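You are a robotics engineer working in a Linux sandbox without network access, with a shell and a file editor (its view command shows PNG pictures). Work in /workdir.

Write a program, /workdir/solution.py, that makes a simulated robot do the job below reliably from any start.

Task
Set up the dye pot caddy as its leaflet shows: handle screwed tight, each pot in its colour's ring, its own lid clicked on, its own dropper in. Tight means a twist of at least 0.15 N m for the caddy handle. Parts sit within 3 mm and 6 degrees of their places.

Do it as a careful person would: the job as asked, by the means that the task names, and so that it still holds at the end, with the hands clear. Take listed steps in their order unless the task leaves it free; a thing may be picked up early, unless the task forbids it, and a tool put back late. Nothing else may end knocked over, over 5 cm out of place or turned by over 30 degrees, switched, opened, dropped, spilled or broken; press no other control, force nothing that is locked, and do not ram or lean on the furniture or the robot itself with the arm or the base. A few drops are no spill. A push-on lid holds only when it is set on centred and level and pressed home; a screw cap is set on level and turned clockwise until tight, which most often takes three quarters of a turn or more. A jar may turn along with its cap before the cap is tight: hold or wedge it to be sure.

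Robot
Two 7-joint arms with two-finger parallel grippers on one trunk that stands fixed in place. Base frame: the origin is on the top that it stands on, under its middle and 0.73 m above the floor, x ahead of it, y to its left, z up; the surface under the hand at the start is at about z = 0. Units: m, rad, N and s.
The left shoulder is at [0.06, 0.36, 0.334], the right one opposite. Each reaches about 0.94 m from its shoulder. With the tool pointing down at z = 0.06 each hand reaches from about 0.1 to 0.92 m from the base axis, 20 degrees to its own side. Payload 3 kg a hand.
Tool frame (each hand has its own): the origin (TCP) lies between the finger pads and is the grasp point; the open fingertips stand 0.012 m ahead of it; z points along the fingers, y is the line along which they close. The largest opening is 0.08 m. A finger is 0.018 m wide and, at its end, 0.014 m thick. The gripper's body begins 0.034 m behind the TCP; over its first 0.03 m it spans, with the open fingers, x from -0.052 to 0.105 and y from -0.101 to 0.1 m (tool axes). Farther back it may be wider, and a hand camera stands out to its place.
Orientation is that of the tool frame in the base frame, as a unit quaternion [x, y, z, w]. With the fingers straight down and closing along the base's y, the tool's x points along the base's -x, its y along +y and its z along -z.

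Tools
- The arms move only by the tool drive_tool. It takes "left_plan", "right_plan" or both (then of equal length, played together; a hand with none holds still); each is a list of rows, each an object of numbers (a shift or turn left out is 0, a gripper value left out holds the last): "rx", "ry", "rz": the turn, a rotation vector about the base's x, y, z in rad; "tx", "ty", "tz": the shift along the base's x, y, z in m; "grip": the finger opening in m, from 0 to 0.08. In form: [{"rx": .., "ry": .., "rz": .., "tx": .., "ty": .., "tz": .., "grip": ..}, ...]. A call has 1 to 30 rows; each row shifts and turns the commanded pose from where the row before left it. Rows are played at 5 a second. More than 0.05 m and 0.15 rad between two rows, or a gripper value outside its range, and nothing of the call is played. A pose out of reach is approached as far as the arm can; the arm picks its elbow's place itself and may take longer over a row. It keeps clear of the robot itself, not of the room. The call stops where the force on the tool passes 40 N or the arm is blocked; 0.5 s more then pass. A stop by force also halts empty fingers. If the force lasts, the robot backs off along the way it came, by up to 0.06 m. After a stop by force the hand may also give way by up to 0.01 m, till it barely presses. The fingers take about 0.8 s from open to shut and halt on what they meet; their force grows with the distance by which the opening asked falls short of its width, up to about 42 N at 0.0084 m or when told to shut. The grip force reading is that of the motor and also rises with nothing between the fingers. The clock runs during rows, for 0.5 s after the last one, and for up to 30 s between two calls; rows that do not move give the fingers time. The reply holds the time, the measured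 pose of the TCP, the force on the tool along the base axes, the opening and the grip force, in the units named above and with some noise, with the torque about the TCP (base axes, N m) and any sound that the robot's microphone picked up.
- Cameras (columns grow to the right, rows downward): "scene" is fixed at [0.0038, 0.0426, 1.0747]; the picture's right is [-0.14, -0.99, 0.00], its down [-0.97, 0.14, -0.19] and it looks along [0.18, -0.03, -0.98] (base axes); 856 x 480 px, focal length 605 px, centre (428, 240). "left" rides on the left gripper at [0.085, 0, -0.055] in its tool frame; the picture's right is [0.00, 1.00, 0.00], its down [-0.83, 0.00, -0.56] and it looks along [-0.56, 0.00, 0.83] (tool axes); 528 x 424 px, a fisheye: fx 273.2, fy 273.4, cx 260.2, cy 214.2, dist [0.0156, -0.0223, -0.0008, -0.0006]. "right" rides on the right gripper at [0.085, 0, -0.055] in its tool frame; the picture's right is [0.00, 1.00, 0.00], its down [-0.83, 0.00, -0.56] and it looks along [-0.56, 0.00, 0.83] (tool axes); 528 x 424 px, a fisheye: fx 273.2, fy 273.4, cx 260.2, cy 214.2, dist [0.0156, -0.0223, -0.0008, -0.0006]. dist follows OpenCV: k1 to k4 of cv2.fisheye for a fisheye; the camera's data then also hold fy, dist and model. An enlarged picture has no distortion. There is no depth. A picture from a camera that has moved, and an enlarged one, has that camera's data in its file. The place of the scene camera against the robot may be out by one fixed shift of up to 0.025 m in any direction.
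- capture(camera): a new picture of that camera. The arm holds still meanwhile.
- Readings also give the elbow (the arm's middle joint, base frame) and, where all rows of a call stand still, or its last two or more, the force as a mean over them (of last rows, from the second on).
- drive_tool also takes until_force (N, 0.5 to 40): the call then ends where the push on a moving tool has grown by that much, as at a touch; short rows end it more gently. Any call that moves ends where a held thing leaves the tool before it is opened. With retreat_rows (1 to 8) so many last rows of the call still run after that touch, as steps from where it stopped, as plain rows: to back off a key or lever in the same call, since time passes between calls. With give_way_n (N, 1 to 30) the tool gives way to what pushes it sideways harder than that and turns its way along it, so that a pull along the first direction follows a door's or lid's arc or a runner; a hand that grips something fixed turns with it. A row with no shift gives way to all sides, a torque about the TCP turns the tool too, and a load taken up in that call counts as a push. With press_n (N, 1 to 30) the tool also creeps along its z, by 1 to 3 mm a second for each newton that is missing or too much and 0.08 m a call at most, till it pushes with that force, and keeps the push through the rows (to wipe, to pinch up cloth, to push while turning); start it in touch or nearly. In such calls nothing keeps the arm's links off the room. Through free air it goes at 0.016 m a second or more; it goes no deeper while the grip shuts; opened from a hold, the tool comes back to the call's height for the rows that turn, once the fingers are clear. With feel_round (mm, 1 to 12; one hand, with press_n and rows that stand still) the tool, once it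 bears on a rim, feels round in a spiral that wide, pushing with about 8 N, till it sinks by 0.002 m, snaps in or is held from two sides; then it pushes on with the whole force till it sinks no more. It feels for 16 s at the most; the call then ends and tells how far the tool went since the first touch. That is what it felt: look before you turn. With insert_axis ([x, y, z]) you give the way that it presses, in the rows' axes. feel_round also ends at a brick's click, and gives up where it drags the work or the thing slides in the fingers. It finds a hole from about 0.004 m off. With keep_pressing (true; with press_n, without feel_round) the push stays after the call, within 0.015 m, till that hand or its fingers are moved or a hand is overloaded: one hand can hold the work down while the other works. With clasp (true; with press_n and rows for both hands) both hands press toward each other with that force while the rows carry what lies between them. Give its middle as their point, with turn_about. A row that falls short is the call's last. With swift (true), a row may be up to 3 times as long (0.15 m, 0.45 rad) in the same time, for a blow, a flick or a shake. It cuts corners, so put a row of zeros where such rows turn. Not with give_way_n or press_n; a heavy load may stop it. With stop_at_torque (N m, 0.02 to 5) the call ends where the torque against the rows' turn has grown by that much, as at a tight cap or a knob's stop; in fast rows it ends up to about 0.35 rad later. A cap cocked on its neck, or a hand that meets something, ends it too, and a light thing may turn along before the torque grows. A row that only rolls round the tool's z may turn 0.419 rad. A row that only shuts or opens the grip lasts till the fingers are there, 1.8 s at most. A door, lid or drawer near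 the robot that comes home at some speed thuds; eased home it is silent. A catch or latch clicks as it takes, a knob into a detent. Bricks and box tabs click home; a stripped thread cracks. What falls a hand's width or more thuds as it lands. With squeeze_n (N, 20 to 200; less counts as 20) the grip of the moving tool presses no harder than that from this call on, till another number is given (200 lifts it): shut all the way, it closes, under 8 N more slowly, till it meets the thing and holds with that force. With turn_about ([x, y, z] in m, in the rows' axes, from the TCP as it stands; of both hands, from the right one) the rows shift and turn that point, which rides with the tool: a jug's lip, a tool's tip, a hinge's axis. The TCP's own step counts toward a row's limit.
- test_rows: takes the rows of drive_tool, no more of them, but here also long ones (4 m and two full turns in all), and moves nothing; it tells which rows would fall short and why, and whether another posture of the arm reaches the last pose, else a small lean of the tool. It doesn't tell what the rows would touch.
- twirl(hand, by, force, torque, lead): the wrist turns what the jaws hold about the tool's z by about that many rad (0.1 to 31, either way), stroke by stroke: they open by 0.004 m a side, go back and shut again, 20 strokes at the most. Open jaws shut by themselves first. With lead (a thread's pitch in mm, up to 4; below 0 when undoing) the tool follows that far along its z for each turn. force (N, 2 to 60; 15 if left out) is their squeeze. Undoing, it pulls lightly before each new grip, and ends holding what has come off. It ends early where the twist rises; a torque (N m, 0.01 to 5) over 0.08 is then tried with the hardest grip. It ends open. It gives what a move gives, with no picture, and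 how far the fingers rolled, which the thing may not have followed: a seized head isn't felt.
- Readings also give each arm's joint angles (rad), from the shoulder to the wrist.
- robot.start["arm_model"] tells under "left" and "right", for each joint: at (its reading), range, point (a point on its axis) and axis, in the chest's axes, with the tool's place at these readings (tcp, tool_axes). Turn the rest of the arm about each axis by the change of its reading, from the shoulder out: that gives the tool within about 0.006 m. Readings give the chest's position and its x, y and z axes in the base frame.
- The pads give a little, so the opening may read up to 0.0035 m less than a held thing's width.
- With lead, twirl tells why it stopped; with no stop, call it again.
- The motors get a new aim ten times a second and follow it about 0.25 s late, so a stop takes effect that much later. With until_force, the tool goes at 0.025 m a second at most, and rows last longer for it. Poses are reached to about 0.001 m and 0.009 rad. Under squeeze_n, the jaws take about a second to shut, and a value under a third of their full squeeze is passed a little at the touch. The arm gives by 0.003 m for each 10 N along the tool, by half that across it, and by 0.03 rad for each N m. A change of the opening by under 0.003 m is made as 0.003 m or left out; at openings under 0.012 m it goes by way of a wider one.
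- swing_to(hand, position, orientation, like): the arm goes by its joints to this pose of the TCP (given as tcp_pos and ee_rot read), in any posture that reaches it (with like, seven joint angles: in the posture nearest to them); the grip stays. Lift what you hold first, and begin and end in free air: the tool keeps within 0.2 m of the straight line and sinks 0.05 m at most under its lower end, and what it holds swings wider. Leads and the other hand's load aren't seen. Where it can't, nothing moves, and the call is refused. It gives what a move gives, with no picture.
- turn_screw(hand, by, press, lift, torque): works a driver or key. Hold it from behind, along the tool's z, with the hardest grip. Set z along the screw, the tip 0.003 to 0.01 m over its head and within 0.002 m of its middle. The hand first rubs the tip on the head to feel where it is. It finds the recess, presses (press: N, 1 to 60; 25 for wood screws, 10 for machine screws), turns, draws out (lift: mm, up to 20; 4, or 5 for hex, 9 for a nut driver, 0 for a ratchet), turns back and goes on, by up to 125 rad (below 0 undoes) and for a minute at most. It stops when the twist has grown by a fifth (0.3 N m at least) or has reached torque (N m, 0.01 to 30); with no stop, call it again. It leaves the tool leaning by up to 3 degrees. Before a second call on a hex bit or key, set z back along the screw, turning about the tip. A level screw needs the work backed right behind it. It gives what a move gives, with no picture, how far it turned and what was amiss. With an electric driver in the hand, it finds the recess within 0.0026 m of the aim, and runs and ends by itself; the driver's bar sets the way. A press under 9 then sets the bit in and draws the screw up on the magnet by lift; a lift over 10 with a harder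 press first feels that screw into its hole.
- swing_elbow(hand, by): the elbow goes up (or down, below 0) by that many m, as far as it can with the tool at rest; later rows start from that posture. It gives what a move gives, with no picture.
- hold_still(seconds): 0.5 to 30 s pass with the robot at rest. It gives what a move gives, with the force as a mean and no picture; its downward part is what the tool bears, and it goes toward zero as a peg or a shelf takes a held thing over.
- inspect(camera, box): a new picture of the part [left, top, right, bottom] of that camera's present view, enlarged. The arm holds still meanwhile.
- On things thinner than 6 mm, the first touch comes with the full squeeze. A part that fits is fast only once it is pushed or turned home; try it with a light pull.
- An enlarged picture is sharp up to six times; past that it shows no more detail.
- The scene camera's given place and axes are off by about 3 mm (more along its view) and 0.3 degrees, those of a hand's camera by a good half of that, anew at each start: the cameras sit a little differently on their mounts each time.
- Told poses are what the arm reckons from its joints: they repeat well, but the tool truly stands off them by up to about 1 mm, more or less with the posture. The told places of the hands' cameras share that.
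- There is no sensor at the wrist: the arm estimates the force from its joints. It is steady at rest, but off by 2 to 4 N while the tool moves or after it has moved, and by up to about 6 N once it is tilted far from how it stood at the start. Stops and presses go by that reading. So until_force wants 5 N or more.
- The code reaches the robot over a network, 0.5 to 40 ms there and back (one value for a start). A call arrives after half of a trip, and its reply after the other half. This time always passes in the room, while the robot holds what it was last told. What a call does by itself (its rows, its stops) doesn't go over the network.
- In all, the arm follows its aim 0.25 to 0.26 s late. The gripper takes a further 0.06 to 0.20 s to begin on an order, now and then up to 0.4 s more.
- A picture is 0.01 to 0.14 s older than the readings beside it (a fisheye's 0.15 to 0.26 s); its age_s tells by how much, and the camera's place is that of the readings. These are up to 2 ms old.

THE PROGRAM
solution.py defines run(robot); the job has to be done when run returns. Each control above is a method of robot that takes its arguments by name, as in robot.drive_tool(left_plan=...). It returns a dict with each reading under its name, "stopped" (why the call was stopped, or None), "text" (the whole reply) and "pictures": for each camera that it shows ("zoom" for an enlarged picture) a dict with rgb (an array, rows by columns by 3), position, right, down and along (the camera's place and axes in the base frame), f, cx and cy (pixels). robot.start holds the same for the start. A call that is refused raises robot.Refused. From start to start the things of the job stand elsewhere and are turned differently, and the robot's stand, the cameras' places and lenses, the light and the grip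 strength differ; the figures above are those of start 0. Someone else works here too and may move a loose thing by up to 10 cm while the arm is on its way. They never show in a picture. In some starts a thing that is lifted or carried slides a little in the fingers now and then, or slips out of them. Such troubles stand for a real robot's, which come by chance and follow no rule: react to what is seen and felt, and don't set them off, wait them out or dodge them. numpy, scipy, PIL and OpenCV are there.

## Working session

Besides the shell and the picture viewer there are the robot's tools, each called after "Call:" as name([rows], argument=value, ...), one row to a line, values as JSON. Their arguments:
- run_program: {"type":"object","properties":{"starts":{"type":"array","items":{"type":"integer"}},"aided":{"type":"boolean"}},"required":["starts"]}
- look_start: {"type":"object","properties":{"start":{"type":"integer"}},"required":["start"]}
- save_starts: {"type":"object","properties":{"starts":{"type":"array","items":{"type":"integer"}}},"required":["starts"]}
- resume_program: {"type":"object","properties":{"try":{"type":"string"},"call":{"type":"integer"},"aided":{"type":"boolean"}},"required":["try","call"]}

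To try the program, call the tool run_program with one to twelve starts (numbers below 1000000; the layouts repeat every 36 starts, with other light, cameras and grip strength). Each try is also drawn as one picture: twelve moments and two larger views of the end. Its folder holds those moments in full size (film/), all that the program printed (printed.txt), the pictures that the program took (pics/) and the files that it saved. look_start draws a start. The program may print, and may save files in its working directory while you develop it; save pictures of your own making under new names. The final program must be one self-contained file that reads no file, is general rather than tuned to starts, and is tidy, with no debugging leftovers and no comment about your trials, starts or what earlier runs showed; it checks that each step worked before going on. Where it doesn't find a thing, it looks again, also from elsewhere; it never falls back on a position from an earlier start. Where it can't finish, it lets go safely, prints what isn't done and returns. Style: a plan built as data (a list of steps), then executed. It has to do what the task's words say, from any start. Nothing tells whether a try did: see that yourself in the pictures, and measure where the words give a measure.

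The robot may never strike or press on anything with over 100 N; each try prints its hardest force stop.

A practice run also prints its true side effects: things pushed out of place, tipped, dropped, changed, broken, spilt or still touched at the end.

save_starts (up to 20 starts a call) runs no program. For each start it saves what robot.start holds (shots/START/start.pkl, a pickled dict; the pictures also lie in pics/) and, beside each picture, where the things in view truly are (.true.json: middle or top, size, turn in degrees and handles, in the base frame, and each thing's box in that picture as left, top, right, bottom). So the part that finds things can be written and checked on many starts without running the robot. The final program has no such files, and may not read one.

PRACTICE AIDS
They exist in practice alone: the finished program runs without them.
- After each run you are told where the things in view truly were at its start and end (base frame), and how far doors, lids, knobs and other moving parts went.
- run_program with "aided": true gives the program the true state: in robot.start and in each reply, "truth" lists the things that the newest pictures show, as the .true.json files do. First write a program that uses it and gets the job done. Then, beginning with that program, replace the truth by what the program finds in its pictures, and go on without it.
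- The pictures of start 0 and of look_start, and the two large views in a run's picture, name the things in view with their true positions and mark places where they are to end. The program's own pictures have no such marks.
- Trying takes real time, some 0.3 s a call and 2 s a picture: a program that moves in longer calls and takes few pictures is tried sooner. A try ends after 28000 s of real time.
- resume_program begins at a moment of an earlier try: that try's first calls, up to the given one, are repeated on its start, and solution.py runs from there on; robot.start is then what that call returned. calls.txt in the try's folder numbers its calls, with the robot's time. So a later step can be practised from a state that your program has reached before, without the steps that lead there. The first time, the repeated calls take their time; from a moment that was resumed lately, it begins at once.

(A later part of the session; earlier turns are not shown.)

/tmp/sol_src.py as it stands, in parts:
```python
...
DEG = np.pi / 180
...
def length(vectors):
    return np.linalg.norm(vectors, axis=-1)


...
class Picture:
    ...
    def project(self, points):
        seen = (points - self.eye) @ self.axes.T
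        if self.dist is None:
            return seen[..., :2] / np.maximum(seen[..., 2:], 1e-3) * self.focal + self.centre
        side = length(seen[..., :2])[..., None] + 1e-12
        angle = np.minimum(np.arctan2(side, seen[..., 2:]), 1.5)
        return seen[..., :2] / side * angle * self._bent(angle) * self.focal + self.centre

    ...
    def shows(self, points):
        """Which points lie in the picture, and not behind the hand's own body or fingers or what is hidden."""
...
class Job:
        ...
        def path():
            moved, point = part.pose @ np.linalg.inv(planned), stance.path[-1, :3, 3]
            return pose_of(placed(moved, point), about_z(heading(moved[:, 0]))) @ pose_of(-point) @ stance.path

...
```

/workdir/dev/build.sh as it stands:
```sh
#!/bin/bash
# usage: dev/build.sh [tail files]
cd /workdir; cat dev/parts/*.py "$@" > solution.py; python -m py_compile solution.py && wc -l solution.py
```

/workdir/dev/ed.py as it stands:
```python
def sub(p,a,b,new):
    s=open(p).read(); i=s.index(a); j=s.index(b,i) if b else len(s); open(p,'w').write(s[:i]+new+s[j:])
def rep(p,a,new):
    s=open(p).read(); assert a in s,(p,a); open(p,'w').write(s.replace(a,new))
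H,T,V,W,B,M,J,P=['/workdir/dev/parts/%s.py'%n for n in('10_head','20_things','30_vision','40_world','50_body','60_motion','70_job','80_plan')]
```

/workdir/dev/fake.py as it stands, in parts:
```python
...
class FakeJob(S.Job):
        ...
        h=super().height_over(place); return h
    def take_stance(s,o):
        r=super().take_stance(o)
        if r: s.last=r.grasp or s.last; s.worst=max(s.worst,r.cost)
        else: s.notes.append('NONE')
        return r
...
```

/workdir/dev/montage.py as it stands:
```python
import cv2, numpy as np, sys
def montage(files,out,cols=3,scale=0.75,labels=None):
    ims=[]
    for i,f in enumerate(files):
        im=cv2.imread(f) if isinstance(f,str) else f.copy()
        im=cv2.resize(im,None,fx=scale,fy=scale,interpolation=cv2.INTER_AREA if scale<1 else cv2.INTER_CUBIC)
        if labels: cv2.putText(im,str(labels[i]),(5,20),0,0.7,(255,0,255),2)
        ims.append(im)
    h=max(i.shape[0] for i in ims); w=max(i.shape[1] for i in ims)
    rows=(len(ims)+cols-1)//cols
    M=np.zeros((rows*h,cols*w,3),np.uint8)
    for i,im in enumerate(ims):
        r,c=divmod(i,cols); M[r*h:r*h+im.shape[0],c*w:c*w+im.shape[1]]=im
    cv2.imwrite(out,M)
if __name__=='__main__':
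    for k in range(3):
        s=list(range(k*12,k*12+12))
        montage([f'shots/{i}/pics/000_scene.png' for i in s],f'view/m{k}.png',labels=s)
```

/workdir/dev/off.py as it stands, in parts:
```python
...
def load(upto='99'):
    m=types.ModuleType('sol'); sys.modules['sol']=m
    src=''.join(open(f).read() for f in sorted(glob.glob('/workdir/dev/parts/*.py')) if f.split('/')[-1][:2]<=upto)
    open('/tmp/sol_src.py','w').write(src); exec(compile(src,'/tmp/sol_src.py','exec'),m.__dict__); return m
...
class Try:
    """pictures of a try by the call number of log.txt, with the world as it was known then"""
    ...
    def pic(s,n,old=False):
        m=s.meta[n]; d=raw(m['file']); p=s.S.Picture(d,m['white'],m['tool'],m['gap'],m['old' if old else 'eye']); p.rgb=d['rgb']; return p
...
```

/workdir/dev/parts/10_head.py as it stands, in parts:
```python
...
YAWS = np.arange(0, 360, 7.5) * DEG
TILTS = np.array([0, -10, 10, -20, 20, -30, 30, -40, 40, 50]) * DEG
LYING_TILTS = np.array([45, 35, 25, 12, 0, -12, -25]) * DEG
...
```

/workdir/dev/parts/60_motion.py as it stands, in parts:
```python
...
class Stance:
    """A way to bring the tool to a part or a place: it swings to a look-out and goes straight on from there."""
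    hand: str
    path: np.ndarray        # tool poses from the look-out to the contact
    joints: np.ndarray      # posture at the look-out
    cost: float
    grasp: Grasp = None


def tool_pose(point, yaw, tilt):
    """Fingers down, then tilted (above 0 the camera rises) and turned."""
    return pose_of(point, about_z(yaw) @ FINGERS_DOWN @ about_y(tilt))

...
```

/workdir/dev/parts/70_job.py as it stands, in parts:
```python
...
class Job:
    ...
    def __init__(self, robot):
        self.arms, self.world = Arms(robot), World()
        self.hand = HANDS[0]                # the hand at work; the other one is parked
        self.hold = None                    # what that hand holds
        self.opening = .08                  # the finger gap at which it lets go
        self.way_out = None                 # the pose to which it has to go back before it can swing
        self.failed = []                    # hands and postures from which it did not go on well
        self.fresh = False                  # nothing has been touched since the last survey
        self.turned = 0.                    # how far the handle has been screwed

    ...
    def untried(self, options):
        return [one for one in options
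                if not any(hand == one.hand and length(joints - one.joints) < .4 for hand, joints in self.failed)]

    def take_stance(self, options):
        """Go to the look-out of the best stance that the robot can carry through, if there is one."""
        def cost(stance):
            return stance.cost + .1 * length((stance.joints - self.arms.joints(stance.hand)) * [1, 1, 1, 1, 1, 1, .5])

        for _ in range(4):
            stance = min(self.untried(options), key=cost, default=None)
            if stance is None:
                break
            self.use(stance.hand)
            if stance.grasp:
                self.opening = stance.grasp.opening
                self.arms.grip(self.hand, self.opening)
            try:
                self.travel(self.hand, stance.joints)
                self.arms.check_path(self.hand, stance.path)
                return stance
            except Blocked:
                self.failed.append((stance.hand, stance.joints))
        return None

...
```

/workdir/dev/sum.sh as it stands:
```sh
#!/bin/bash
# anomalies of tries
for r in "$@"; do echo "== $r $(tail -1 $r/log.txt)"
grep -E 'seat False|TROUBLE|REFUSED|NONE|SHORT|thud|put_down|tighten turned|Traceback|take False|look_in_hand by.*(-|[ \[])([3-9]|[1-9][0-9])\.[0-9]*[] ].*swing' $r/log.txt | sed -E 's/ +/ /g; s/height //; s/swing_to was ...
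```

```bash
cd /workdir && python - <<'E'
import sys; sys.path.insert(0,'dev')
from ed import *
rep(H,"TILTS = np.array([0, -10, 10, -20, 20, -30, 30, -40, 40, 50]) * DEG","TILTS = np.array([0, -10, 10, -20, 20, -30, 30, -35, -40, 40, 45, 50]) * DEG")
rep(M,"""    cost: float
    grasp: Grasp = None
""","""    cost: float
    grasp: Grasp = None

    def is_like(self, other):
        return (self.hand == other.hand and length(self.joints - other.joints) < .4
                and np.allclose(self.path[:, 2, 2:], other.path[:, 2, 2:], atol=.008))
""")
sub(J,"        return [one for one in options\n","    def take_stance","""        return [one for one in options if not any(map(one.is_like, self.failed))]

""")
rep(J,"self.failed.append((stance.hand, stance.joints))","self.failed.append(stance)")
rep(J,"# hands and postures from which it did not go on well","# stances from which it did not go on well")
E
grep -n "failed" dev/fake.py dev/tail.py; dev/build.sh dev/tail.py
```

```text
1802 solution.py
```

Call:
run_program(starts=[226,231,232,233,234,236,237,238,239,240,241,242], aided=true)

```text
start 226: the program ran to its end; ended at 874 s after 580 calls; force stops 0; side effects: none; picture: runs/028_start226/film.png
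truly, at the start (base frame, m): pot caddy middle [0.266, 0.155, 0.019], turned -76.0 degrees; dye pot middle [0.231, -0.131, 0.029], turned -76.0 degrees; dropper middle [0.42, 0.361, 0.058], turned -87.0 degrees; dye pot middle [0.534, 0.446, 0.029], turned 34.0 degrees; dropper middle [0.413, 0.455, 0.058], turned -87.0 degrees; dye pot middle [0.078, -0.185, 0.029], turned -98.0 degrees; dropper middle [0.423, 0.312, 0.058], turned -87.0 degrees; dye pot middle [0.327, 0.355, 0.029], turned -44.0 degrees; dropper middle [0.416, 0.41, 0.058], turned -87.0 degrees; caddy handle middle [0.428, 0.017, 0.02], turned 92.0 degrees; pot lid middle [0.249, 0.498, 0.011], turned -169.0 degrees; pot lid middle [0.501, -0.191, 0.011], turned -17.0 degrees; pot lid middle [0.06, 0.235, 0.011], turned 105.0 degrees; pot lid middle [0.244, -0.041, 0.011], turned -104.0 degrees; dye pot caddy leaflet middle [0.574, 0.14, 0.133], turned -90.0 degrees; dropper block middle [0.417, 0.384, 0.02], turned -87.0 degrees
truly, at the end (base frame, m): pot caddy middle [0.266, 0.154, 0.019], turned -76.0 degrees; dye pot middle [0.306, 0.22, 0.037], turned -107.0 degrees; dropper middle [0.307, 0.22, 0.072], turned 48.0 degrees; dye pot middle [0.334, 0.114, 0.037], turned 11.0 degrees; dropper middle [0.334, 0.114, 0.072], turned 115.0 degrees; dye pot middle [0.2, 0.195, 0.037], turned 58.0 degrees; dropper middle [0.2, 0.195, 0.072], turned -28.0 degrees; dye pot middle [0.226, 0.086, 0.037], turned 15.0 degrees; dropper middle [0.227, 0.086, 0.072], turned -177.0 degrees; caddy handle middle [0.266, 0.154, 0.091], turned 102.0 degrees; pot lid middle [0.306, 0.22, 0.068], turned 160.0 degrees; pot lid middle [0.334, 0.114, 0.068], turned -123.0 degrees; pot lid middle [0.2, 0.195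, 0.068], turned 81.0 degrees; pot lid middle [0.226, 0.086, 0.068], turned -128.0 degrees
click the green lid on: the fingers met something on the way to the green lid
The caddy is set up.

start 231: the program ran to its end; ended at 761 s after 511 calls; force stops 0; side effects: none; picture: runs/028_start231/film.png
truly, at the start (base frame, m): pot caddy middle [0.283, 0.094, 0.019], turned -98.0 degrees; dye pot middle [0.347, -0.099, 0.029], turned 3.0 degrees; dropper middle [0.394, 0.301, 0.058], turned -93.0 degrees; dye pot middle [0.542, 0.408, 0.029], turned -45.0 degrees; dropper middle [0.398, 0.395, 0.058], turned -93.0 degrees; dropper middle [0.392, 0.252, 0.058], turned -93.0 degrees; dye pot middle [0.297, 0.386, 0.029], turned -6.0 degrees; dropper middle [0.396, 0.35, 0.058], turned -93.0 degrees; caddy handle middle [0.326, -0.241, 0.02], turned 86.0 degrees; pot lid middle [0.294, 0.263, 0.011], turned -26.0 degrees; pot lid middle [0.151, -0.082, 0.011], turned -120.0 degrees; pot lid middle [0.325, 0.521, 0.011], turned -121.0 degrees; pot lid middle [0.264, -0.089, 0.011], turned -28.0 degrees; dye pot caddy leaflet middle [0.541, 0.073, 0.133], turned -89.0 degrees; dropper block middle [0.394, 0.325, 0.02], turned -93.0 degrees
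truly, at the end (base frame, m): pot caddy middle [0.282, 0.094, 0.019], turned -96.0 degrees; dye pot middle [0.343, 0.144, 0.037], turned 34.0 degrees; dropper middle [0.343, 0.144, 0.072], turned 164.0 degrees; dye pot middle [0.331, 0.033, 0.037], turned -81.0 degrees; dropper middle [0.331, 0.033, 0.072], turned -106.0 degrees; dye pot middle [0.232, 0.154, 0.037], turned 89.0 degrees; dye pot middle [0.223, 0.045, 0.037], turned -99.0 degrees; dropper middle [0.223, 0.045, 0.072], turned -121.0 degrees; caddy handle middle [0.282, 0.094, 0.091], turned 32.0 degrees; pot lid middle [0.343, 0.144, 0.068], turned 66.0 degrees; pot lid middle [0.331, 0.033, 0.068], turned -133.0 degrees; pot lid middle [0.232, 0.154, 0.068], turned -60.0 degrees; pot lid middle [0.223, 0.045, 0.068], turned 94.0 degrees
set the blue pot in its ring: something has been moved
The caddy is set up.

start 232: the program ran to its end; ended at 665 s after 476 calls; force stops 0; side effects: none; picture: runs/028_start232/film.png
truly, at the start (base frame, m): pot caddy middle [0.369, -0.099, 0.019], turned -178.0 degrees; dye pot middle [0.357, -0.366, 0.029], turned 138.0 degrees; dropper middle [0.379, 0.107, 0.058], turned -72.0 degrees; dye pot middle [0.206, 0.267, 0.029], turned 83.0 degrees; dropper middle [0.348, 0.196, 0.058], turned -72.0 degrees; dye pot middle [0.34, -0.286, 0.029], turned 95.0 degrees; dropper middle [0.394, 0.061, 0.058], turned -72.0 degrees; dye pot middle [0.504, 0.158, 0.029], turned 171.0 degrees; dropper middle [0.363, 0.154, 0.058], turned -72.0 degrees; caddy handle middle [0.479, -0.416, 0.02], turned 158.0 degrees; pot lid middle [0.232, 0.08, 0.011], turned 50.0 degrees; pot lid middle [0.452, -0.341, 0.011], turned -173.0 degrees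; pot lid middle [0.161, -0.066, 0.011], turned -119.0 degrees; pot lid middle [0.189, -0.19, 0.011], turned -144.0 degrees; dye pot caddy leaflet middle [0.62, -0.128, 0.133], turned -88.0 degrees; dropper block middle [0.37, 0.129, 0.02], turned -72.0 degrees
truly, at the end (base frame, m): pot caddy middle [0.366, -0.1, 0.019], turned -177.0 degrees; dye pot middle [0.424, -0.152, 0.037], turned 158.0 degrees; dropper middle [0.424, -0.152, 0.072], turned -1.0 degrees; dye pot middle [0.313, -0.158, 0.037], turned 44.0 degrees; dropper middle [0.313, -0.159, 0.072], turned 171.0 degrees; dye pot middle [0.417, -0.043, 0.037], turned 147.0 degrees; dropper middle [0.417, -0.043, 0.072], turned -53.0 degrees; dye pot middle [0.308, -0.049, 0.037], turned 91.0 degrees; dropper middle [0.307, -0.049, 0.072], turned 36.0 degrees; caddy handle middle [0.366, -0.1, 0.091], turned 167.0 degrees; pot lid middle [0.424, -0.152, 0.068], turned 73.0 degrees; pot lid middle [0.313, -0.158, 0.068], turned 123.0 degrees; pot lid middle [0.417, -0.043, 0.068], turned -45.0 degrees; pot lid middle [0.308, -0.049, 0.068], turned -96.0 degrees
The caddy is set up.

start 233: the program ran to its end; ended at 671 s after 473 calls; force stops 0; side effects: none; picture: runs/028_start233/film.png
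truly, at the start (base frame, m): pot caddy middle [0.225, -0.012, 0.019], turned -104.0 degrees; dye pot middle [0.297, -0.198, 0.029], turned -18.0 degrees; dropper middle [0.33, 0.315, 0.058], turned -83.0 degrees; dye pot middle [0.268, 0.19, 0.029], turned 0.0 degrees; dropper middle [0.316, 0.408, 0.058], turned -83.0 degrees; dye pot middle [0.541, -0.319, 0.029], turned -66.0 degrees; dropper middle [0.336, 0.267, 0.058], turned -83.0 degrees; dye pot middle [0.111, 0.18, 0.029], turned -43.0 degrees; dropper middle [0.323, 0.364, 0.058], turned -83.0 degrees; caddy handle middle [0.525, -0.2, 0.02], turned 161.0 degrees; pot lid middle [0.423, 0.011, 0.011], turned 41.0 degrees; pot lid middle [0.407, -0.152, 0.011], turned 90.0 degrees; pot lid middle [0.232, 0.335, 0.011], turned 138.0 degrees; pot lid middle [0.18, -0.225, 0.011], turned -53.0 degrees; dye pot caddy leaflet middle [0.603, 0.076, 0.133], turned -90.0 degrees; dropper block middle [0.325, 0.339, 0.02], turned -83.0 degrees
truly, at the end (base frame, m): pot caddy middle [0.225, -0.012, 0.019], turned -104.0 degrees; dye pot middle [0.292, 0.029, 0.037], turned -84.0 degrees; dropper middle [0.292, 0.029, 0.072], turned -14.0 degrees; dye pot middle [0.265, -0.078, 0.037], turned 69.0 degrees; dropper middle [0.265, -0.077, 0.072], turned -28.0 degrees; dye pot middle [0.185, 0.055, 0.037], turned -12.0 degrees; dropper middle [0.185, 0.056, 0.072], turned -60.0 degrees; dye pot middle [0.159, -0.052, 0.037], turned 153.0 degrees; dropper middle [0.159, -0.052, 0.072], turned 136.0 degrees; caddy handle middle [0.225, -0.012, 0.091], turned -65.0 degrees; pot lid middle [0.292, 0.029, 0.068], turned 60.0 degrees; pot lid middle [0.265, -0.078, 0.068], turned 84.0 degrees; pot lid middle [0.185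, 0.055, 0.068], turned 177.0 degrees; pot lid middle [0.159, -0.052, 0.068], turned 119.0 degrees
set the yellow pot in its ring: something has been moved
The caddy is set up.

start 234: the program ran to its end; ended at 674 s after 477 calls; force stops 0; side effects: none; picture: runs/028_start234/film.png
truly, at the start (base frame, m): pot caddy middle [0.333, -0.014, 0.019], turned 7.0 degrees; dye pot middle [0.262, -0.34, 0.029], turned 115.0 degrees; dropper middle [0.419, 0.214, 0.058], turned -103.0 degrees; dye pot middle [0.286, 0.162, 0.029], turned -84.0 degrees; dropper middle [0.438, 0.307, 0.058], turned -103.0 degrees; dye pot middle [0.395, -0.255, 0.029], turned -80.0 degrees; dropper middle [0.409, 0.167, 0.058], turned -103.0 degrees; dye pot middle [0.288, 0.301, 0.029], turned 142.0 degrees; dropper middle [0.429, 0.263, 0.058], turned -103.0 degrees; caddy handle middle [0.429, -0.173, 0.02], turned 180.0 degrees; pot lid middle [0.538, 0.292, 0.011], turned 100.0 degrees; pot lid middle [0.113, 0.162, 0.011], turned 41.0 degrees; pot lid middle [0.293, -0.202, 0.011], turned -92.0 degrees; dye pot caddy leaflet middle [0.611, -0.036, 0.133], turned -89.0 degrees; dropper block middle [0.423, 0.238, 0.02], turned -103.0 degrees
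truly, at the end (base frame, m): pot caddy middle [0.332, -0.014, 0.019], turned 7.0 degrees; dye pot middle [0.271, 0.033, 0.037], turned 175.0 degrees; dropper middle [0.271, 0.032, 0.072], turned -80.0 degrees; dye pot middle [0.38, 0.047, 0.037], turned -24.0 degrees; dropper middle [0.38, 0.048, 0.072], turned -178.0 degrees; dye pot middle [0.285, -0.076, 0.037], turned 33.0 degrees; dropper middle [0.286, -0.077, 0.072], turned -65.0 degrees; dye pot middle [0.393, -0.062, 0.037], turned -166.0 degrees; dropper middle [0.394, -0.062, 0.072], turned -147.0 degrees; caddy handle middle [0.332, -0.014, 0.091], turned 83.0 degrees; pot lid middle [0.271, 0.033, 0.068], turned 158.0 degrees; pot lid middle [0.38, 0.047, 0.068], turned 18.0 degrees; pot lid middle [0.285, -0.076, 0.068], turned -34.0 degrees; pot lid middle [0.393, -0.062, 0.068], turned -64.0 degrees
The caddy is set up.

start 236: the program ran to its end; ended at 663 s after 477 calls; force stops 0; side effects: none; picture: runs/028_start236/film.png
truly, at the start (base frame, m): pot caddy middle [0.368, -0.016, 0.019], turned -81.0 degrees; dye pot middle [0.463, -0.178, 0.029], turned -156.0 degrees; dropper middle [0.437, 0.23, 0.058], turned -90.0 degrees; dye pot middle [0.531, 0.403, 0.029], turned 112.0 degrees; dropper middle [0.435, 0.324, 0.058], turned -90.0 degrees; dye pot middle [0.231, -0.378, 0.029], turned -67.0 degrees; dropper middle [0.437, 0.181, 0.058], turned -90.0 degrees; dye pot middle [0.24, 0.365, 0.029], turned -74.0 degrees; dropper middle [0.436, 0.279, 0.058], turned -90.0 degrees; caddy handle middle [0.489, -0.312, 0.02], turned 121.0 degrees; pot lid middle [0.186, 0.075, 0.011], turned 155.0 degrees; pot lid middle [0.373, -0.263, 0.011], turned -12.0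 degrees; pot lid middle [0.338, 0.217, 0.011], turned -67.0 degrees; pot lid middle [0.172, -0.244, 0.011], turned -104.0 degrees; dye pot caddy leaflet middle [0.624, -0.01, 0.133], turned -90.0 degrees; dropper block middle [0.435, 0.254, 0.02], turned -90.0 degrees
truly, at the end (base frame, m): pot caddy middle [0.368, -0.016, 0.019], turned -80.0 degrees; dye pot middle [0.412, 0.047, 0.037], turned -6.0 degrees; dropper middle [0.412, 0.047, 0.072], turned -110.0 degrees; dye pot middle [0.431, -0.061, 0.037], turned 47.0 degrees; dropper middle [0.432, -0.061, 0.072], turned -80.0 degrees; dropper middle [0.305, 0.03, 0.072], turned -20.0 degrees; dye pot middle [0.323, -0.08, 0.037], turned -132.0 degrees; dropper middle [0.323, -0.08, 0.072], turned -177.0 degrees; caddy handle middle [0.368, -0.016, 0.091], turned 72.0 degrees; pot lid middle [0.412, 0.047, 0.068], turned 157.0 degrees; pot lid middle [0.431, -0.061, 0.068], turned -17.0 degrees; pot lid middle [0.304, 0.03, 0.068], turned -102.0 degrees; pot lid middle [0.323, -0.08, 0.068], turned 18.0 degrees
stand the handle on its stud: stopped in row 5 (right hand): the arm was blocked (hand on something outside); the commanded pose is now the measured one
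The caddy is set up.

start 237: the program ran to its end; ended at 722 s after 489 calls; force stops 0; side effects: none; picture: runs/028_start237/film.png
truly, at the start (base frame, m): pot caddy middle [0.337, 0.143, 0.019], turned -76.0 degrees; dye pot middle [0.241, -0.185, 0.029], turned 164.0 degrees; dropper middle [0.429, 0.397, 0.058], turned -83.0 degrees; dye pot middle [0.147, 0.206, 0.029], turned 170.0 degrees; dropper middle [0.416, 0.491, 0.058], turned -83.0 degrees; dye pot middle [0.311, -0.065, 0.029], turned -180.0 degrees; dropper middle [0.435, 0.349, 0.058], turned -83.0 degrees; dye pot middle [0.209, 0.406, 0.029], turned 67.0 degrees; dropper middle [0.422, 0.446, 0.058], turned -83.0 degrees; caddy handle middle [0.139, -0.192, 0.02], turned 91.0 degrees; pot lid middle [0.318, 0.455, 0.011], turned 111.0 degrees; pot lid middle [0.41, -0.123, 0.011], turned 6.0 degrees; pot lid middle [0.298, 0.56, 0.011], turned -118.0 degrees; pot lid middle [0.127, -0.059, 0.011], turned 16.0 degrees; dye pot caddy leaflet middle [0.574, 0.14, 0.133], turned -90.0 degrees; dropper block middle [0.424, 0.421, 0.02], turned -83.0 degrees
truly, at the end (base frame, m): pot caddy middle [0.336, 0.141, 0.019], turned -75.0 degrees; dye pot middle [0.376, 0.208, 0.037], turned 135.0 degrees; dropper middle [0.376, 0.208, 0.072], turned -9.0 degrees; dye pot middle [0.404, 0.102, 0.037], turned 155.0 degrees; dropper middle [0.404, 0.102, 0.072], turned 120.0 degrees; dropper middle [0.269, 0.181, 0.072], turned -121.0 degrees; dye pot middle [0.298, 0.073, 0.037], turned -8.0 degrees; dropper middle [0.297, 0.073, 0.072], turned -173.0 degrees; caddy handle middle [0.336, 0.141, 0.091], turned -141.0 degrees; pot lid middle [0.376, 0.208, 0.068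], turned 119.0 degrees; pot lid middle [0.404, 0.102, 0.068], turned 12.0 degrees; pot lid middle [0.269, 0.181, 0.068], turned -20.0 degrees; pot lid middle [0.298, 0.073, 0.068], turned -106.0 degrees
The caddy is set up.

start 238: the program ran to its end; ended at 1133 s after 765 calls; force stops 0; side effects: none; picture: runs/028_start238/film.png
truly, at the start (base frame, m): pot caddy middle [0.362, -0.055, 0.019], turned -88.0 degrees; dye pot middle [0.451, -0.359, 0.029], turned -18.0 degrees; dropper middle [0.42, 0.142, 0.058], turned -60.0 degrees; dye pot middle [0.294, 0.271, 0.029], turned -88.0 degrees; dropper middle [0.37, 0.223, 0.058], turned -60.0 degrees; dye pot middle [0.199, -0.075, 0.029], turned 18.0 degrees; dropper middle [0.444, 0.1, 0.058], turned -60.0 degrees; dye pot middle [0.185, 0.222, 0.029], turned -149.0 degrees; dropper middle [0.394, 0.184, 0.058], turned -60.0 degrees; caddy handle middle [0.356, -0.243, 0.02], turned -103.0 degrees; pot lid middle [0.29, -0.388, 0.011], turned 98.0 degrees; pot lid middle [0.218, 0.119, 0.011], turned -4.0 degrees; dye pot caddy leaflet middle [0.602, -0.101, 0.133], turned -92.0 degrees; dropper block middle [0.406, 0.162, 0.02], turned -60.0 degrees; plunger middle [0.42, -0.575, 0.063], turned 90.0 degrees
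truly, at the end (base frame, m): pot caddy middle [0.361, -0.054, 0.019], turned -87.0 degrees; dye pot middle [0.414, 0.004, 0.037], turned 52.0 degrees; dropper middle [0.414, 0.005, 0.072], turned 26.0 degrees; dye pot middle [0.418, -0.105, 0.037], turned 94.0 degrees; dropper middle [0.418, -0.105, 0.072], turned 176.0 degrees; dye pot middle [0.304, -0.002, 0.037], turned 50.0 degrees; dropper middle [0.305, -0.002, 0.072], turned -132.0 degrees; dye pot middle [0.309, -0.111, 0.037], turned 178.0 degrees; dropper middle [0.309, -0.111, 0.072], turned -109.0 degrees; caddy handle middle [0.361, -0.054, 0.091], turned 107.0 degrees; pot lid middle [0.414, 0.004, 0.068], turned 141.0 degrees; pot lid middle [0.418, -0.105, 0.068], turned 10.0 degrees; pot lid middle [0.304, -0.002, 0.068], turned 142.0 degrees; pot lid middle [0.309, -0.111, 0.068], turned -52.0 degrees
stand the handle on its stud: the handle cannot be taken so that it fits its place
stand the handle on its stud: the handle cannot be taken so that it fits its place
click the green lid on: the green lid is not where it was
The caddy is set up.

start 239: the program ran to its end; ended at 649 s after 442 calls; force stops 0; side effects: none; picture: runs/028_start239/film.png
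truly, at the start (base frame, m): pot caddy middle [0.347, -0.038, 0.019], turned -112.0 degrees; dye pot middle [0.61, -0.293, 0.029], turned 48.0 degrees; dropper middle [0.465, 0.252, 0.058], turned -91.0 degrees; dye pot middle [0.353, 0.168, 0.029], turned -104.0 degrees; dropper middle [0.466, 0.346, 0.058], turned -91.0 degrees; dye pot middle [0.158, -0.112, 0.029], turned -164.0 degrees; dropper middle [0.464, 0.203, 0.058], turned -91.0 degrees; dye pot middle [0.241, 0.183, 0.029], turned 145.0 degrees; dropper middle [0.466, 0.301, 0.058], turned -91.0 degrees; caddy handle middle [0.279, -0.253, 0.02], turned -96.0 degrees; pot lid middle [0.374, 0.265, 0.011], turned 125.0 degrees; pot lid middle [0.36, -0.355, 0.011], turned 168.0 degrees; pot lid middle [0.286, 0.361, 0.011], turned 16.0 degrees; pot lid middle [0.451, -0.286, 0.011], turned -163.0 degrees; dye pot caddy leaflet middle [0.613, 0.008, 0.133], turned -89.0 degrees; dropper block middle [0.464, 0.276, 0.02], turned -91.0 degrees
truly, at the end (base frame, m): pot caddy middle [0.346, -0.037, 0.019], turned -111.0 degrees; dye pot middle [0.417, -0.004, 0.037], turned 154.0 degrees; dropper middle [0.417, -0.003, 0.072], turned -127.0 degrees; dye pot middle [0.379, -0.107, 0.037], turned -95.0 degrees; dropper middle [0.379, -0.107, 0.072], turned 128.0 degrees; dye pot middle [0.314, 0.035, 0.037], turned -103.0 degrees; dropper middle [0.314, 0.035, 0.072], turned -164.0 degrees; dye pot middle [0.275, -0.069, 0.037], turned -146.0 degrees; dropper middle [0.276, -0.069, 0.072], turned -112.0 degrees; caddy handle middle [0.346, -0.037, 0.091], turned 41.0 degrees; pot lid middle [0.417, -0.004, 0.068], turned -99.0 degrees; pot lid middle [0.379, -0.107, 0.068], turned 133.0 degrees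; pot lid middle [0.314, 0.035, 0.068], turned 160.0 degrees; pot lid middle [0.275, -0.069, 0.068], turned 87.0 degrees
The caddy is set up.

start 240: the program ran to its end; ended at 793 s after 467 calls; force stops 0; side effects: none; picture: runs/028_start240/film.png
truly, at the start (base frame, m): pot caddy middle [0.199, -0.037, 0.019], turned -96.0 degrees; dye pot middle [0.259, -0.244, 0.029], turned 5.0 degrees; dropper middle [0.452, 0.199, 0.058], turned -73.0 degrees; dye pot middle [0.446, 0.428, 0.029], turned 158.0 degrees; dropper middle [0.422, 0.289, 0.058], turned -73.0 degrees; dye pot middle [0.374, -0.159, 0.029], turned -172.0 degrees; dropper middle [0.466, 0.153, 0.058], turned -73.0 degrees; dye pot middle [0.297, 0.377, 0.029], turned -179.0 degrees; dropper middle [0.436, 0.246, 0.058], turned -73.0 degrees; caddy handle middle [0.428, -0.034, 0.02], turned -120.0 degrees; pot lid middle [0.562, 0.319, 0.011], turned 78.0 degrees; pot lid middle [0.372, -0.338, 0.011], turned 140.0 degrees; pot lid middle [0.241, 0.14, 0.011], turned -159.0 degrees; dye pot caddy leaflet middle [0.616, -0.016, 0.133], turned -89.0 degrees; dropper block middle [0.443, 0.222, 0.02], turned -73.0 degrees; white two-by-three brick middle [0.353, 0.651, 0.012], turned 88.0 degrees
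truly, at the end (base frame, m): pot caddy middle [0.199, -0.037, 0.019], turned -96.0 degrees; dye pot middle [0.259, -0.244, 0.029], turned 5.0 degrees; dropper middle [0.452, 0.199, 0.058], turned -73.0 degrees; dye pot middle [0.446, 0.428, 0.029], turned 158.0 degrees; dropper middle [0.422, 0.289, 0.058], turned -73.0 degrees; dye pot middle [0.374, -0.159, 0.029], turned -172.0 degrees; dropper middle [0.466, 0.153, 0.058], turned -73.0 degrees; dye pot middle [0.297, 0.377, 0.029], turned -179.0 degrees; dropper middle [0.436, 0.246, 0.058], turned -73.0 degrees; caddy handle middle [0.323, -0.082, 0.02], turned 164.0 degrees; pot lid middle [0.562, 0.319, 0.011], turned 78.0 degrees; pot lid middle [0.372, -0.338, 0.011], turned 140.0 degrees; pot lid middle [0.241, 0.14, 0.011], turned -159.0 degrees
stand the handle on its stud: the handle slipped out of the fingers
stand the handle on its stud: the handle is not in sight
stand the handle on its stud: the handle is not in sight
stand the handle on its stud: the handle is not in sight
stand the handle on its stud: the handle is not in sight
stand the handle on its stud: the handle is not in sight
stand the handle on its stud: the handle is not in sight
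stand the handle on its stud: the handle is not in sight
stand the handle on its stud: the handle is not in sight
NOT DONE: stand the handle on its stud
NOT DONE: screw the handle tight
NOT DONE: set the red pot in its ring
NOT DONE: set the yellow pot in its ring
NOT DONE: set the green pot in its ring
NOT DONE: set the blue pot in its ring
NOT DONE: click the red lid on
NOT DONE: click the yellow lid on
NOT DONE: click the green lid on
NOT DONE: click the blue lid on
NOT DONE: put the red dropper in
NOT DONE: put the yellow dropper in
NOT DONE: put the green dropper in
NOT DONE: put the blue dropper in

start 241: the program ran to its end; ended at 622 s after 446 calls; force stops 0; side effects: none; picture: runs/028_start241/film.png
truly, at the start (base frame, m): pot caddy middle [0.37, -0.071, 0.019], turned 8.0 degrees; dye pot middle [0.272, -0.362, 0.029], turned -32.0 degrees; dropper middle [0.457, 0.181, 0.058], turned -86.0 degrees; dye pot middle [0.366, 0.168, 0.029], turned -94.0 degrees; dropper middle [0.448, 0.275, 0.058], turned -86.0 degrees; dye pot middle [0.472, -0.249, 0.029], turned -148.0 degrees; dropper middle [0.46, 0.133, 0.058], turned -86.0 degrees; dye pot middle [0.196, 0.131, 0.029], turned 61.0 degrees; dropper middle [0.452, 0.231, 0.058], turned -86.0 degrees; caddy handle middle [0.534, -0.377, 0.02], turned -63.0 degrees; pot lid middle [0.197, 0.026, 0.011], turned 84.0 degrees; pot lid middle [0.131, -0.061, 0.011], turned 33.0 degrees; pot lid middle [0.216, 0.248, 0.011], turned -4.0 degrees; pot lid middle [0.398, -0.357, 0.011], turned 33.0 degrees; dye pot caddy leaflet middle [0.624, -0.11, 0.133], turned -90.0 degrees; dropper block middle [0.454, 0.205, 0.02], turned -86.0 degrees
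truly, at the end (base frame, m): pot caddy middle [0.369, -0.072, 0.019], turned 10.0 degrees; dye pot middle [0.306, -0.026, 0.037], turned 16.0 degrees; dropper middle [0.307, -0.026, 0.072], turned -91.0 degrees; dye pot middle [0.413, -0.008, 0.037], turned -76.0 degrees; dropper middle [0.414, -0.008, 0.072], turned 7.0 degrees; dye pot middle [0.325, -0.135, 0.037], turned -110.0 degrees; dropper middle [0.326, -0.134, 0.072], turned -136.0 degrees; dye pot middle [0.433, -0.116, 0.037], turned 26.0 degrees; dropper middle [0.434, -0.116, 0.072], turned -54.0 degrees; caddy handle middle [0.369, -0.072, 0.091], turned 25.0 degrees; pot lid middle [0.306, -0.026, 0.068], turned -108.0 degrees; pot lid middle [0.413, -0.008, 0.068], turned 111.0 degrees; pot lid middle [0.325, -0.135, 0.068], turned -41.0 degrees; pot lid middle [0.433, -0.116, 0.068], turned 58.0 degrees
The caddy is set up.

start 242: the program ran to its end; ended at 828 s after 572 calls; force stops 0; side effects: none; picture: runs/028_start242/film.png
truly, at the start (base frame, m): pot caddy middle [0.335, 0.01, 0.019], turned -100.0 degrees; dye pot middle [0.393, -0.204, 0.029], turned 113.0 degrees; dropper middle [0.371, 0.22, 0.058], turned -92.0 degrees; dye pot middle [0.578, 0.273, 0.029], turned -6.0 degrees; dropper middle [0.371, 0.314, 0.058], turned -92.0 degrees; dye pot middle [0.287, -0.326, 0.029], turned 76.0 degrees; dropper middle [0.369, 0.171, 0.058], turned -92.0 degrees; dye pot middle [0.481, 0.415, 0.029], turned 119.0 degrees; dropper middle [0.371, 0.269, 0.058], turned -92.0 degrees; caddy handle middle [0.103, -0.115, 0.02], turned 146.0 degrees; pot lid middle [0.213, 0.238, 0.011], turned 142.0 degrees; pot lid middle [0.162, -0.237, 0.011], turned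 -146.0 degrees; pot lid middle [0.238, 0.357, 0.011], turned 125.0 degrees; pot lid middle [0.122, 0.008, 0.011], turned -170.0 degrees; dye pot caddy leaflet middle [0.574, -0.013, 0.133], turned -90.0 degrees; dropper block middle [0.37, 0.244, 0.02], turned -92.0 degrees
truly, at the end (base frame, m): pot caddy middle [0.332, 0.011, 0.019], turned -100.0 degrees; dye pot middle [0.397, 0.056, 0.037], turned 144.0 degrees; dropper middle [0.397, 0.057, 0.072], turned -116.0 degrees; dye pot middle [0.377, -0.052, 0.037], turned -142.0 degrees; dropper middle [0.377, -0.051, 0.072], turned -101.0 degrees; dye pot middle [0.287, 0.075, 0.037], turned 104.0 degrees; dropper middle [0.287, 0.076, 0.072], turned -48.0 degrees; dye pot middle [0.269, -0.033, 0.037], turned 41.0 degrees; dropper middle [0.269, -0.032, 0.072], turned -154.0 degrees; caddy handle middle [0.332, 0.011, 0.091], turned -147.0 degrees; pot lid middle [0.397, 0.056, 0.068], turned -85.0 degrees; pot lid middle [0.377, -0.052, 0.068], turned 173.0 degrees; pot lid middle [0.287, 0.075, 0.068], turned -27.0 degrees; pot lid middle [0.269, -0.033, 0.068], turned 31.0 degrees
set the red pot in its ring: the red pot slipped out of the fingers
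The caddy is set up.
```

```bash
cd /workdir; W=90 dev/sum.sh runs/028_start{226,231,233,236,238,242} | cut -c1-2200; grep -B6 -A2 "left the tool" runs/028_start24[02]/log.txt | cut -c1-250
```

```text
== runs/028_start226  579  873.9 END cpu 160
71 put_down [ 0.3628 -0.2468 0.0229]|71 take_stance NONE of 0 |99 put_down [ 0.36 -0.1799 0. ]|176 tighten turned 17.8 |343 test_rows r SHORT row 3, 4, 5 (row 3: the arm would meet the robot's body; short by 0.|351 take TROUBLE the fingers met something on the way to the green lid|412 test_rows r SHORT row 3, 4, 5 (row 3: the arm would meet the robot's body; short by 0.|426 put_down [ 0.34 -0.0596 0. ]|429 REFUSED it found no way there|
== runs/028_start231  511  761.5 END cpu 133
41 put_down [ 0.38 -0.25 0. ]|120 tighten turned 18.2 |200 seat False 15.3 mm, off [0.3 1.1] |220 check_surroundings TROUBLE something has been moved|339 put_down [ 0.34 -0.2103 0. ]|
== runs/028_start233  473  670.8 END cpu 104
46 put_down [0.4 0.1552 0. ]|124 tighten turned 18.5 |155 check_surroundings TROUBLE something has been moved|
== runs/028_start236  476  663.3 END cpu 93
42 put_down [ 0.44 -0.3888 0. ]|42 REFUSED it found no way there|52 glide TROUBLE stopped in row 5 (right hand): the arm was blocked (hand on something out|155 tighten turned 18.8 |176 seat False 11.5 mm, off [1.8 1. ] |
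== runs/028_start238  765 1133.4 END cpu 266
38 take False |45 take False |56 take False |63 take False |74 take False |80 take False |90 take False |96 take False |106 take False |113 take False |124 take False |131 take False |131 fit_part TROUBLE the handle cannot be taken so that it fits its place|170 take False |177 take False |189 take False |196 take False |207 take False |214 take False |225 take False |231 take False |241 take False |248 take False |259 take False |266 take False |266 fit_part TROUBLE the handle cannot be taken so that it fits its place|331 put_down [ 0.36 -0.259 0. ]|415 tighten turned 17.9 |582 look_at TROUBLE the green lid is not where it was score 0.08|
== runs/028_start242  572  828.4 END cpu 117
43 put_down [ 0.4953 -0.3719 0.0221]|66 put_down [ 0.44 -0.3342 0. ]|147 tighten turned 18.7 |161 travel TROUBLE the red pot slipped out of the fingers|213 seat False 10.7 mm, off [ 1.6 -0.3] |290 put_down [ 0.3303 -0.1872 0.024 ]|315 put_down [ 0.34 -0.2144 0. ]|
runs/028_start240/log.txt-  44   72.1     inspect l {'box': [69, 44, 449, 424]} 
runs/028_start240/log.txt-  44   72.1 look_in_hand by [0. 0. 0.] swing 0.0 lean 92.0 ERR [0.  0.6 1. ] tilt 92  score 0.86 0.80 0.34 0.27 0.10 0.07 0.06 0.88
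runs/028_start240/log.txt-  44   72.1 take True 
runs/028_start240/log.txt-  44   72.1 put_down [ 0.4    -0.0179  0.    ]
runs/028_start240/log.txt-  44   72.1    REFUSED swing_to was refused: it found no way there; nothing moved
runs/028_start240/log.txt-  45   74.6     swing l dq 0.03  -> p [ 0.3714 -0.0578  0.1754] F [ 0.  2. -0.] gap 0.0211   
runs/028_start240/log.txt:  47   76.8     swing l dq 1.14  -> p [ 0.3712 -0.0579  0.1753] F [ 0.  2. -0.] gap 0.0 STOP: stopped (left hand): the held thing left the tool; the commanded pose is now the measured one HEARD thud 
runs/028_start240/log.txt-  47   76.8 travel TROUBLE the handle slipped out of the fingers
runs/028_start240/log.txt-  47   76.8 recover !!!!!!
--
runs/028_start242/log.txt- 156  264.6 look_at red pot moved 0.3 ERR [ 0.2 -0.2  1.2] tilt 0  score 0.84
runs/028_start242/log.txt- 157  266.8     drive r [0 0 0 0 0 0] {'squeeze_n': 25} -> p [ 0.3932 -0.2039  0.0466] F [2. 1. 1.] gap 0.0509   
runs/028_start242/log.txt- 158  268.5     drive r [ 0.     -0.0001  0.0804  0.0031 -0.0005  0.0002]  -> p [ 0.3933 -0.2039  0.1271] F [-0.  2. -1.] gap 0.0509   
runs/028_start242/log.txt- 159  268.5     inspect r {'box': [147, 163, 370, 385]} 
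runs/028_start242/log.txt- 159  268.5 look_in_hand by [0. 0. 0.] swing 0.0 lean 0.0 ERR [0.5 0.  1.6] tilt 0  score 0.89 0.85 0.60 0.42 0.35 0.29 0.23 0.89
runs/028_start242/log.txt- 159  268.5 take True 
runs/028_start242/log.txt: 161  271.6     swing r dq 0.40  -> p [ 0.4146 -0.0825  0.1573] F [0. 1. 0.] gap 0.0369 STOP: stopped (right hand): the held thing left the tool; the commanded pose is now the measured one  
runs/028_start242/log.txt- 161  271.6 travel TROUBLE the red pot slipped out of the fingers
runs/028_start242/log.txt- 161  271.6 recover !!!!!!
```

```bash
cd /workdir && sed -n '/========== handle/,+26p' runs/028_start238/log.txt | head -30 | cut -c1-220; echo; sed -n '/^  4[2-9] \|^  5[0-5] /p' runs/028_start236/log.txt | cut -c1-250; sed -n '/^ 34[3-9] \|^ 35[0-1] /p' runs/028_start226/log.txt | cut -c1-200
```

```text
  30   36.8 fit_part ========== handle
  30   36.8 take handle 21 options
  31   59.3     drive r [0 0 0 0 0 0]  -> p [ 0.3001 -0.1001  0.3299] F [ 0. -1. -0.] gap 0.034   
  32   63.5     swing r dq 0.19  -> p [ 0.3712 -0.2656  0.0926] F [ 1.  0. -0.] gap 0.034   
  33   63.5     test_rows r  
  33   63.5 take_stance right yaw 77 tilt -25 roll 15 cost 1.34 q [ 0.19  0.   -0.01  2.83  0.99  0.61 -2.02] 
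  34   63.5     inspect r {'box': [140, 49, 373, 282]} 
  34   63.5 look_at handle moved 1.0 ERR [ 0.2 -0.7 -0. ] tilt 92  score 0.68 0.54
  35   65.2     drive r [-0.005   0.0167 -0.0311 -0.0011 -0.0018  0.0042]  -> p [ 0.3662 -0.2486  0.0618] F [ 1. -2.  0.] gap 0.034   
  36   68.5     drive r [-0.0058  0.0201 -0.0388  0.0029  0.0012 -0.0044] {'until_force': 9} -> p [ 0.3601 -0.2278  0.0236] F [-0. -0.  1.] gap 0.034   
  37   68.5     inspect r {'box': [92, 70, 410, 388]} 
  37   68.5 look_at handle moved 109.3 ERR [ 3.2  4.1 -0. ] tilt 92  score 0.71 0.76
  38   70.4     drive r [ 0.0109 -0.0378  0.0694  0.0029  0.0012 -0.0044]  -> p [ 0.3706 -0.2657  0.0928] F [ 1. -1. -0.] gap 0.034   
  38   70.4 take False 
  38   70.4 take handle 24 options
  39   77.5     drive r [0 0 0 0 0 0]  -> p [ 0.3706 -0.2657  0.0927] F [ 1. -1.  0.] gap 0.0481   
  40   79.6     swing r dq 0.07  -> p [ 0.4203 -0.1339  0.1511] F [-0. -1. -0.] gap 0.0481   
  41   80.8     swing r dq 0.01  -> p [ 0.3959 -0.1555  0.0945] F [ 1. -1. -2.] gap 0.0481   
  42   80.8     test_rows r  
  42   80.8 take_stance right yaw 79 tilt 25 roll 15 cost 1.13 q [ 0.53  0.26  0.07  2.4  -0.18  0.98 -0.71] 
  44   81.9     capture r  
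  45   81.9     inspect r {'box': [132, 0, 388, 256]} 
  45   81.9 look_at handle moved 108.4 ERR [0.9 0.  0.1] tilt 92  score 0.48 0.88
  45   81.9 take False 
  45   81.9 take handle 21 options
  46   88.2     drive r [0 0 0 0 0 0]  -> p [ 0.3958 -0.1553  0.0947] F [ 1. -0. -2.] gap 0.034   
  47   89.7     swing r dq 0.04  -> p [ 0.4217 -0.1443  0.1512] F [-1. -1. -1.] gap 0.034   
 159  246.2 fit_part ========== handle
 159  246.2 take handle 21 options
 160  263.9     swing l dq 0.02  -> p [0.4895 0.5231 0.5008] F [ 2.  0. -3.] gap 0.0799   

  42   71.8     inspect r {'box': [71, 44, 451, 424]} 
  42   71.8 look_in_hand by [0. 0. 0.] swing 0.0 lean 91.7 ERR [-0.   0.8  1.3] tilt 92  score 0.86 0.82 0.65 0.34 0.30 0.19 0.08 0.87
  42   71.8 take True 
  42   71.8 put_down [ 0.44   -0.3888  0.    ]
  42   71.8    REFUSED swing_to was refused: it found no way there; nothing moved
  43   75.2     swing r dq 0.08  -> p [ 0.5186 -0.492   0.2324] F [ 0.  0. -1.] gap 0.0211   
  44   78.1     swing r dq 0.02  -> p [ 0.4431 -0.3877  0.1948] F [-1.  0.  1.] gap 0.0211   
  45   78.1     test_rows r  
  45   78.1 take_stance right yaw -173 tilt -57 roll 1 cost 0.24 q [ 0.04  0.34 -0.05  2.05 -0.11  1.74 -3.24] 
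  47   79.1     capture r  
  48   79.1     inspect r {'box': [71, 44, 451, 424]} 
  48   79.1 look_in_hand by [0. 0. 0.] swing 0.0 lean 0.1 ERR [ 0.2  0.7 -0.2] tilt 1  score 0.82 0.77 0.46 0.41 0.35 0.30 0.29 0.81
  49   81.2     drive r [-0.0002 -0.0004 -0.1018 -0.0001  0.0017 -0.    ]  -> p [ 0.4431 -0.3886  0.0936] F [-1.  0.  1.] gap 0.0211   
  50   82.8     drive r [-0.0003  0.0002 -0.0176 -0.0001  0.0017 -0.    ] {'until_force': 7} -> p [ 0.4426 -0.3885  0.0821] F [-1. -0.  2.] gap 0.0211 STOP: stopped in row 5 (right hand): the force on the tool changed by as much as was asked; the com
  51   83.9     drive r [0 0 0 0 0 0]  -> p [ 0.4426 -0.3885  0.082 ] F [-1.  0.  2.] gap 0.034   
  52   86.0     drive r [ 0.0664  0.0089  0.0438 -0.0018 -0.0001  0.0009]  -> p [ 0.4919 -0.3797  0.1245] F [0. 1. 2.] gap 0.034 STOP: stopped in row 5 (right hand): the arm was blocked (hand on something outside); the commanded pose is now the measu
  52   86.0 glide TROUBLE stopped in row 5 (right hand): the arm was blocked (hand on something outside); the commanded pose is now the measured one
  52   86.0 recover !!!!!!
  53   87.4     drive r [0 0 0 0 0 0]  -> p [ 0.4919 -0.3796  0.1244] F [0. 1. 2.] gap 0.08   
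  54   92.0     swing r dq 0.01  -> p [ 0.4004 -0.5402  0.3194] F [-1.  0.  1.] gap 0.08   
 343  541.0     test_rows r  SHORT row 3, 4, 5 (row 3: the arm would meet the robot's body; short by 0.016 m and 0.0 rad; no clear posture reaches the last pose from here; it does with the tool turned
 344  542.9     swing r dq 0.03  -> p [0.0548 0.1959 0.097 ] F [-1. -0. -1.] gap 0.0395   
 345  542.9     test_rows r  
 345  542.9 take_stance right yaw 82 tilt -30 roll 0 cost 3.38 q [ 0.86  0.51  0.59  2.23 -1.87  0.22  1.69] 
 347  543.9     capture r  
 348  543.9     inspect r {'box': [198, 109, 321, 231]} 
 348  543.9 look_at green lid moved 1.3 ERR [ 0.2  1.5 -0.2] tilt 0  score 0.92
 349  545.5     drive r [ 0.0027  0.0188 -0.0306  0.     -0.0039 -0.0015]  -> p [0.0569 0.2148 0.0666] F [ 0. -1.  2.] gap 0.0395   
 350  548.5     drive r [ 0.0033  0.0217 -0.0384 -0.0039  0.0036 -0.001 ] {'until_force': 9} -> p [0.0602 0.2347 0.031 ] F [-1.  1.  1.] gap 0.0395   
 351  549.2     drive r [-0.      0.0018 -0.0028  0.0032 -0.0037 -0.0029] {'until_force': 9} -> p [0.0603 0.2348 0.0312] F [-1.  1.  1.] gap 0.0395   
 351  549.2 take TROUBLE the fingers met something on the way to the green lid
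 351  549.2 recover !!!!!!
```

```bash
cd /workdir && cat > /tmp/v.py <<'E'
import sys; sys.path.insert(0,'/workdir/dev')
from off import *
S=load(); t=Try(S,'028_start240')
ns=[n for n in t.meta if 47<n<100]; ims=[]
for n in ns:
    p=t.pic(n); c=np.array([.323,-.082,.02])
    if p.shows(c[None])[0]:
        u=p.project(c[None])[0].astype(int); im=cv2.copyMakeBorder(p.rgb[...,::-1],80,80,80,80,cv2.BORDER_CONSTANT)[u[1]:u[1]+160,u[0]:u[0]+160]
        ims.append(cv2.resize(im,None,fx=2,fy=2,interpolation=cv2.INTER_CUBIC))
montage(ims[:12],'view/a.png',cols=4,scale=1)
E
python /tmp/v.py
```

```text
(no output)
```

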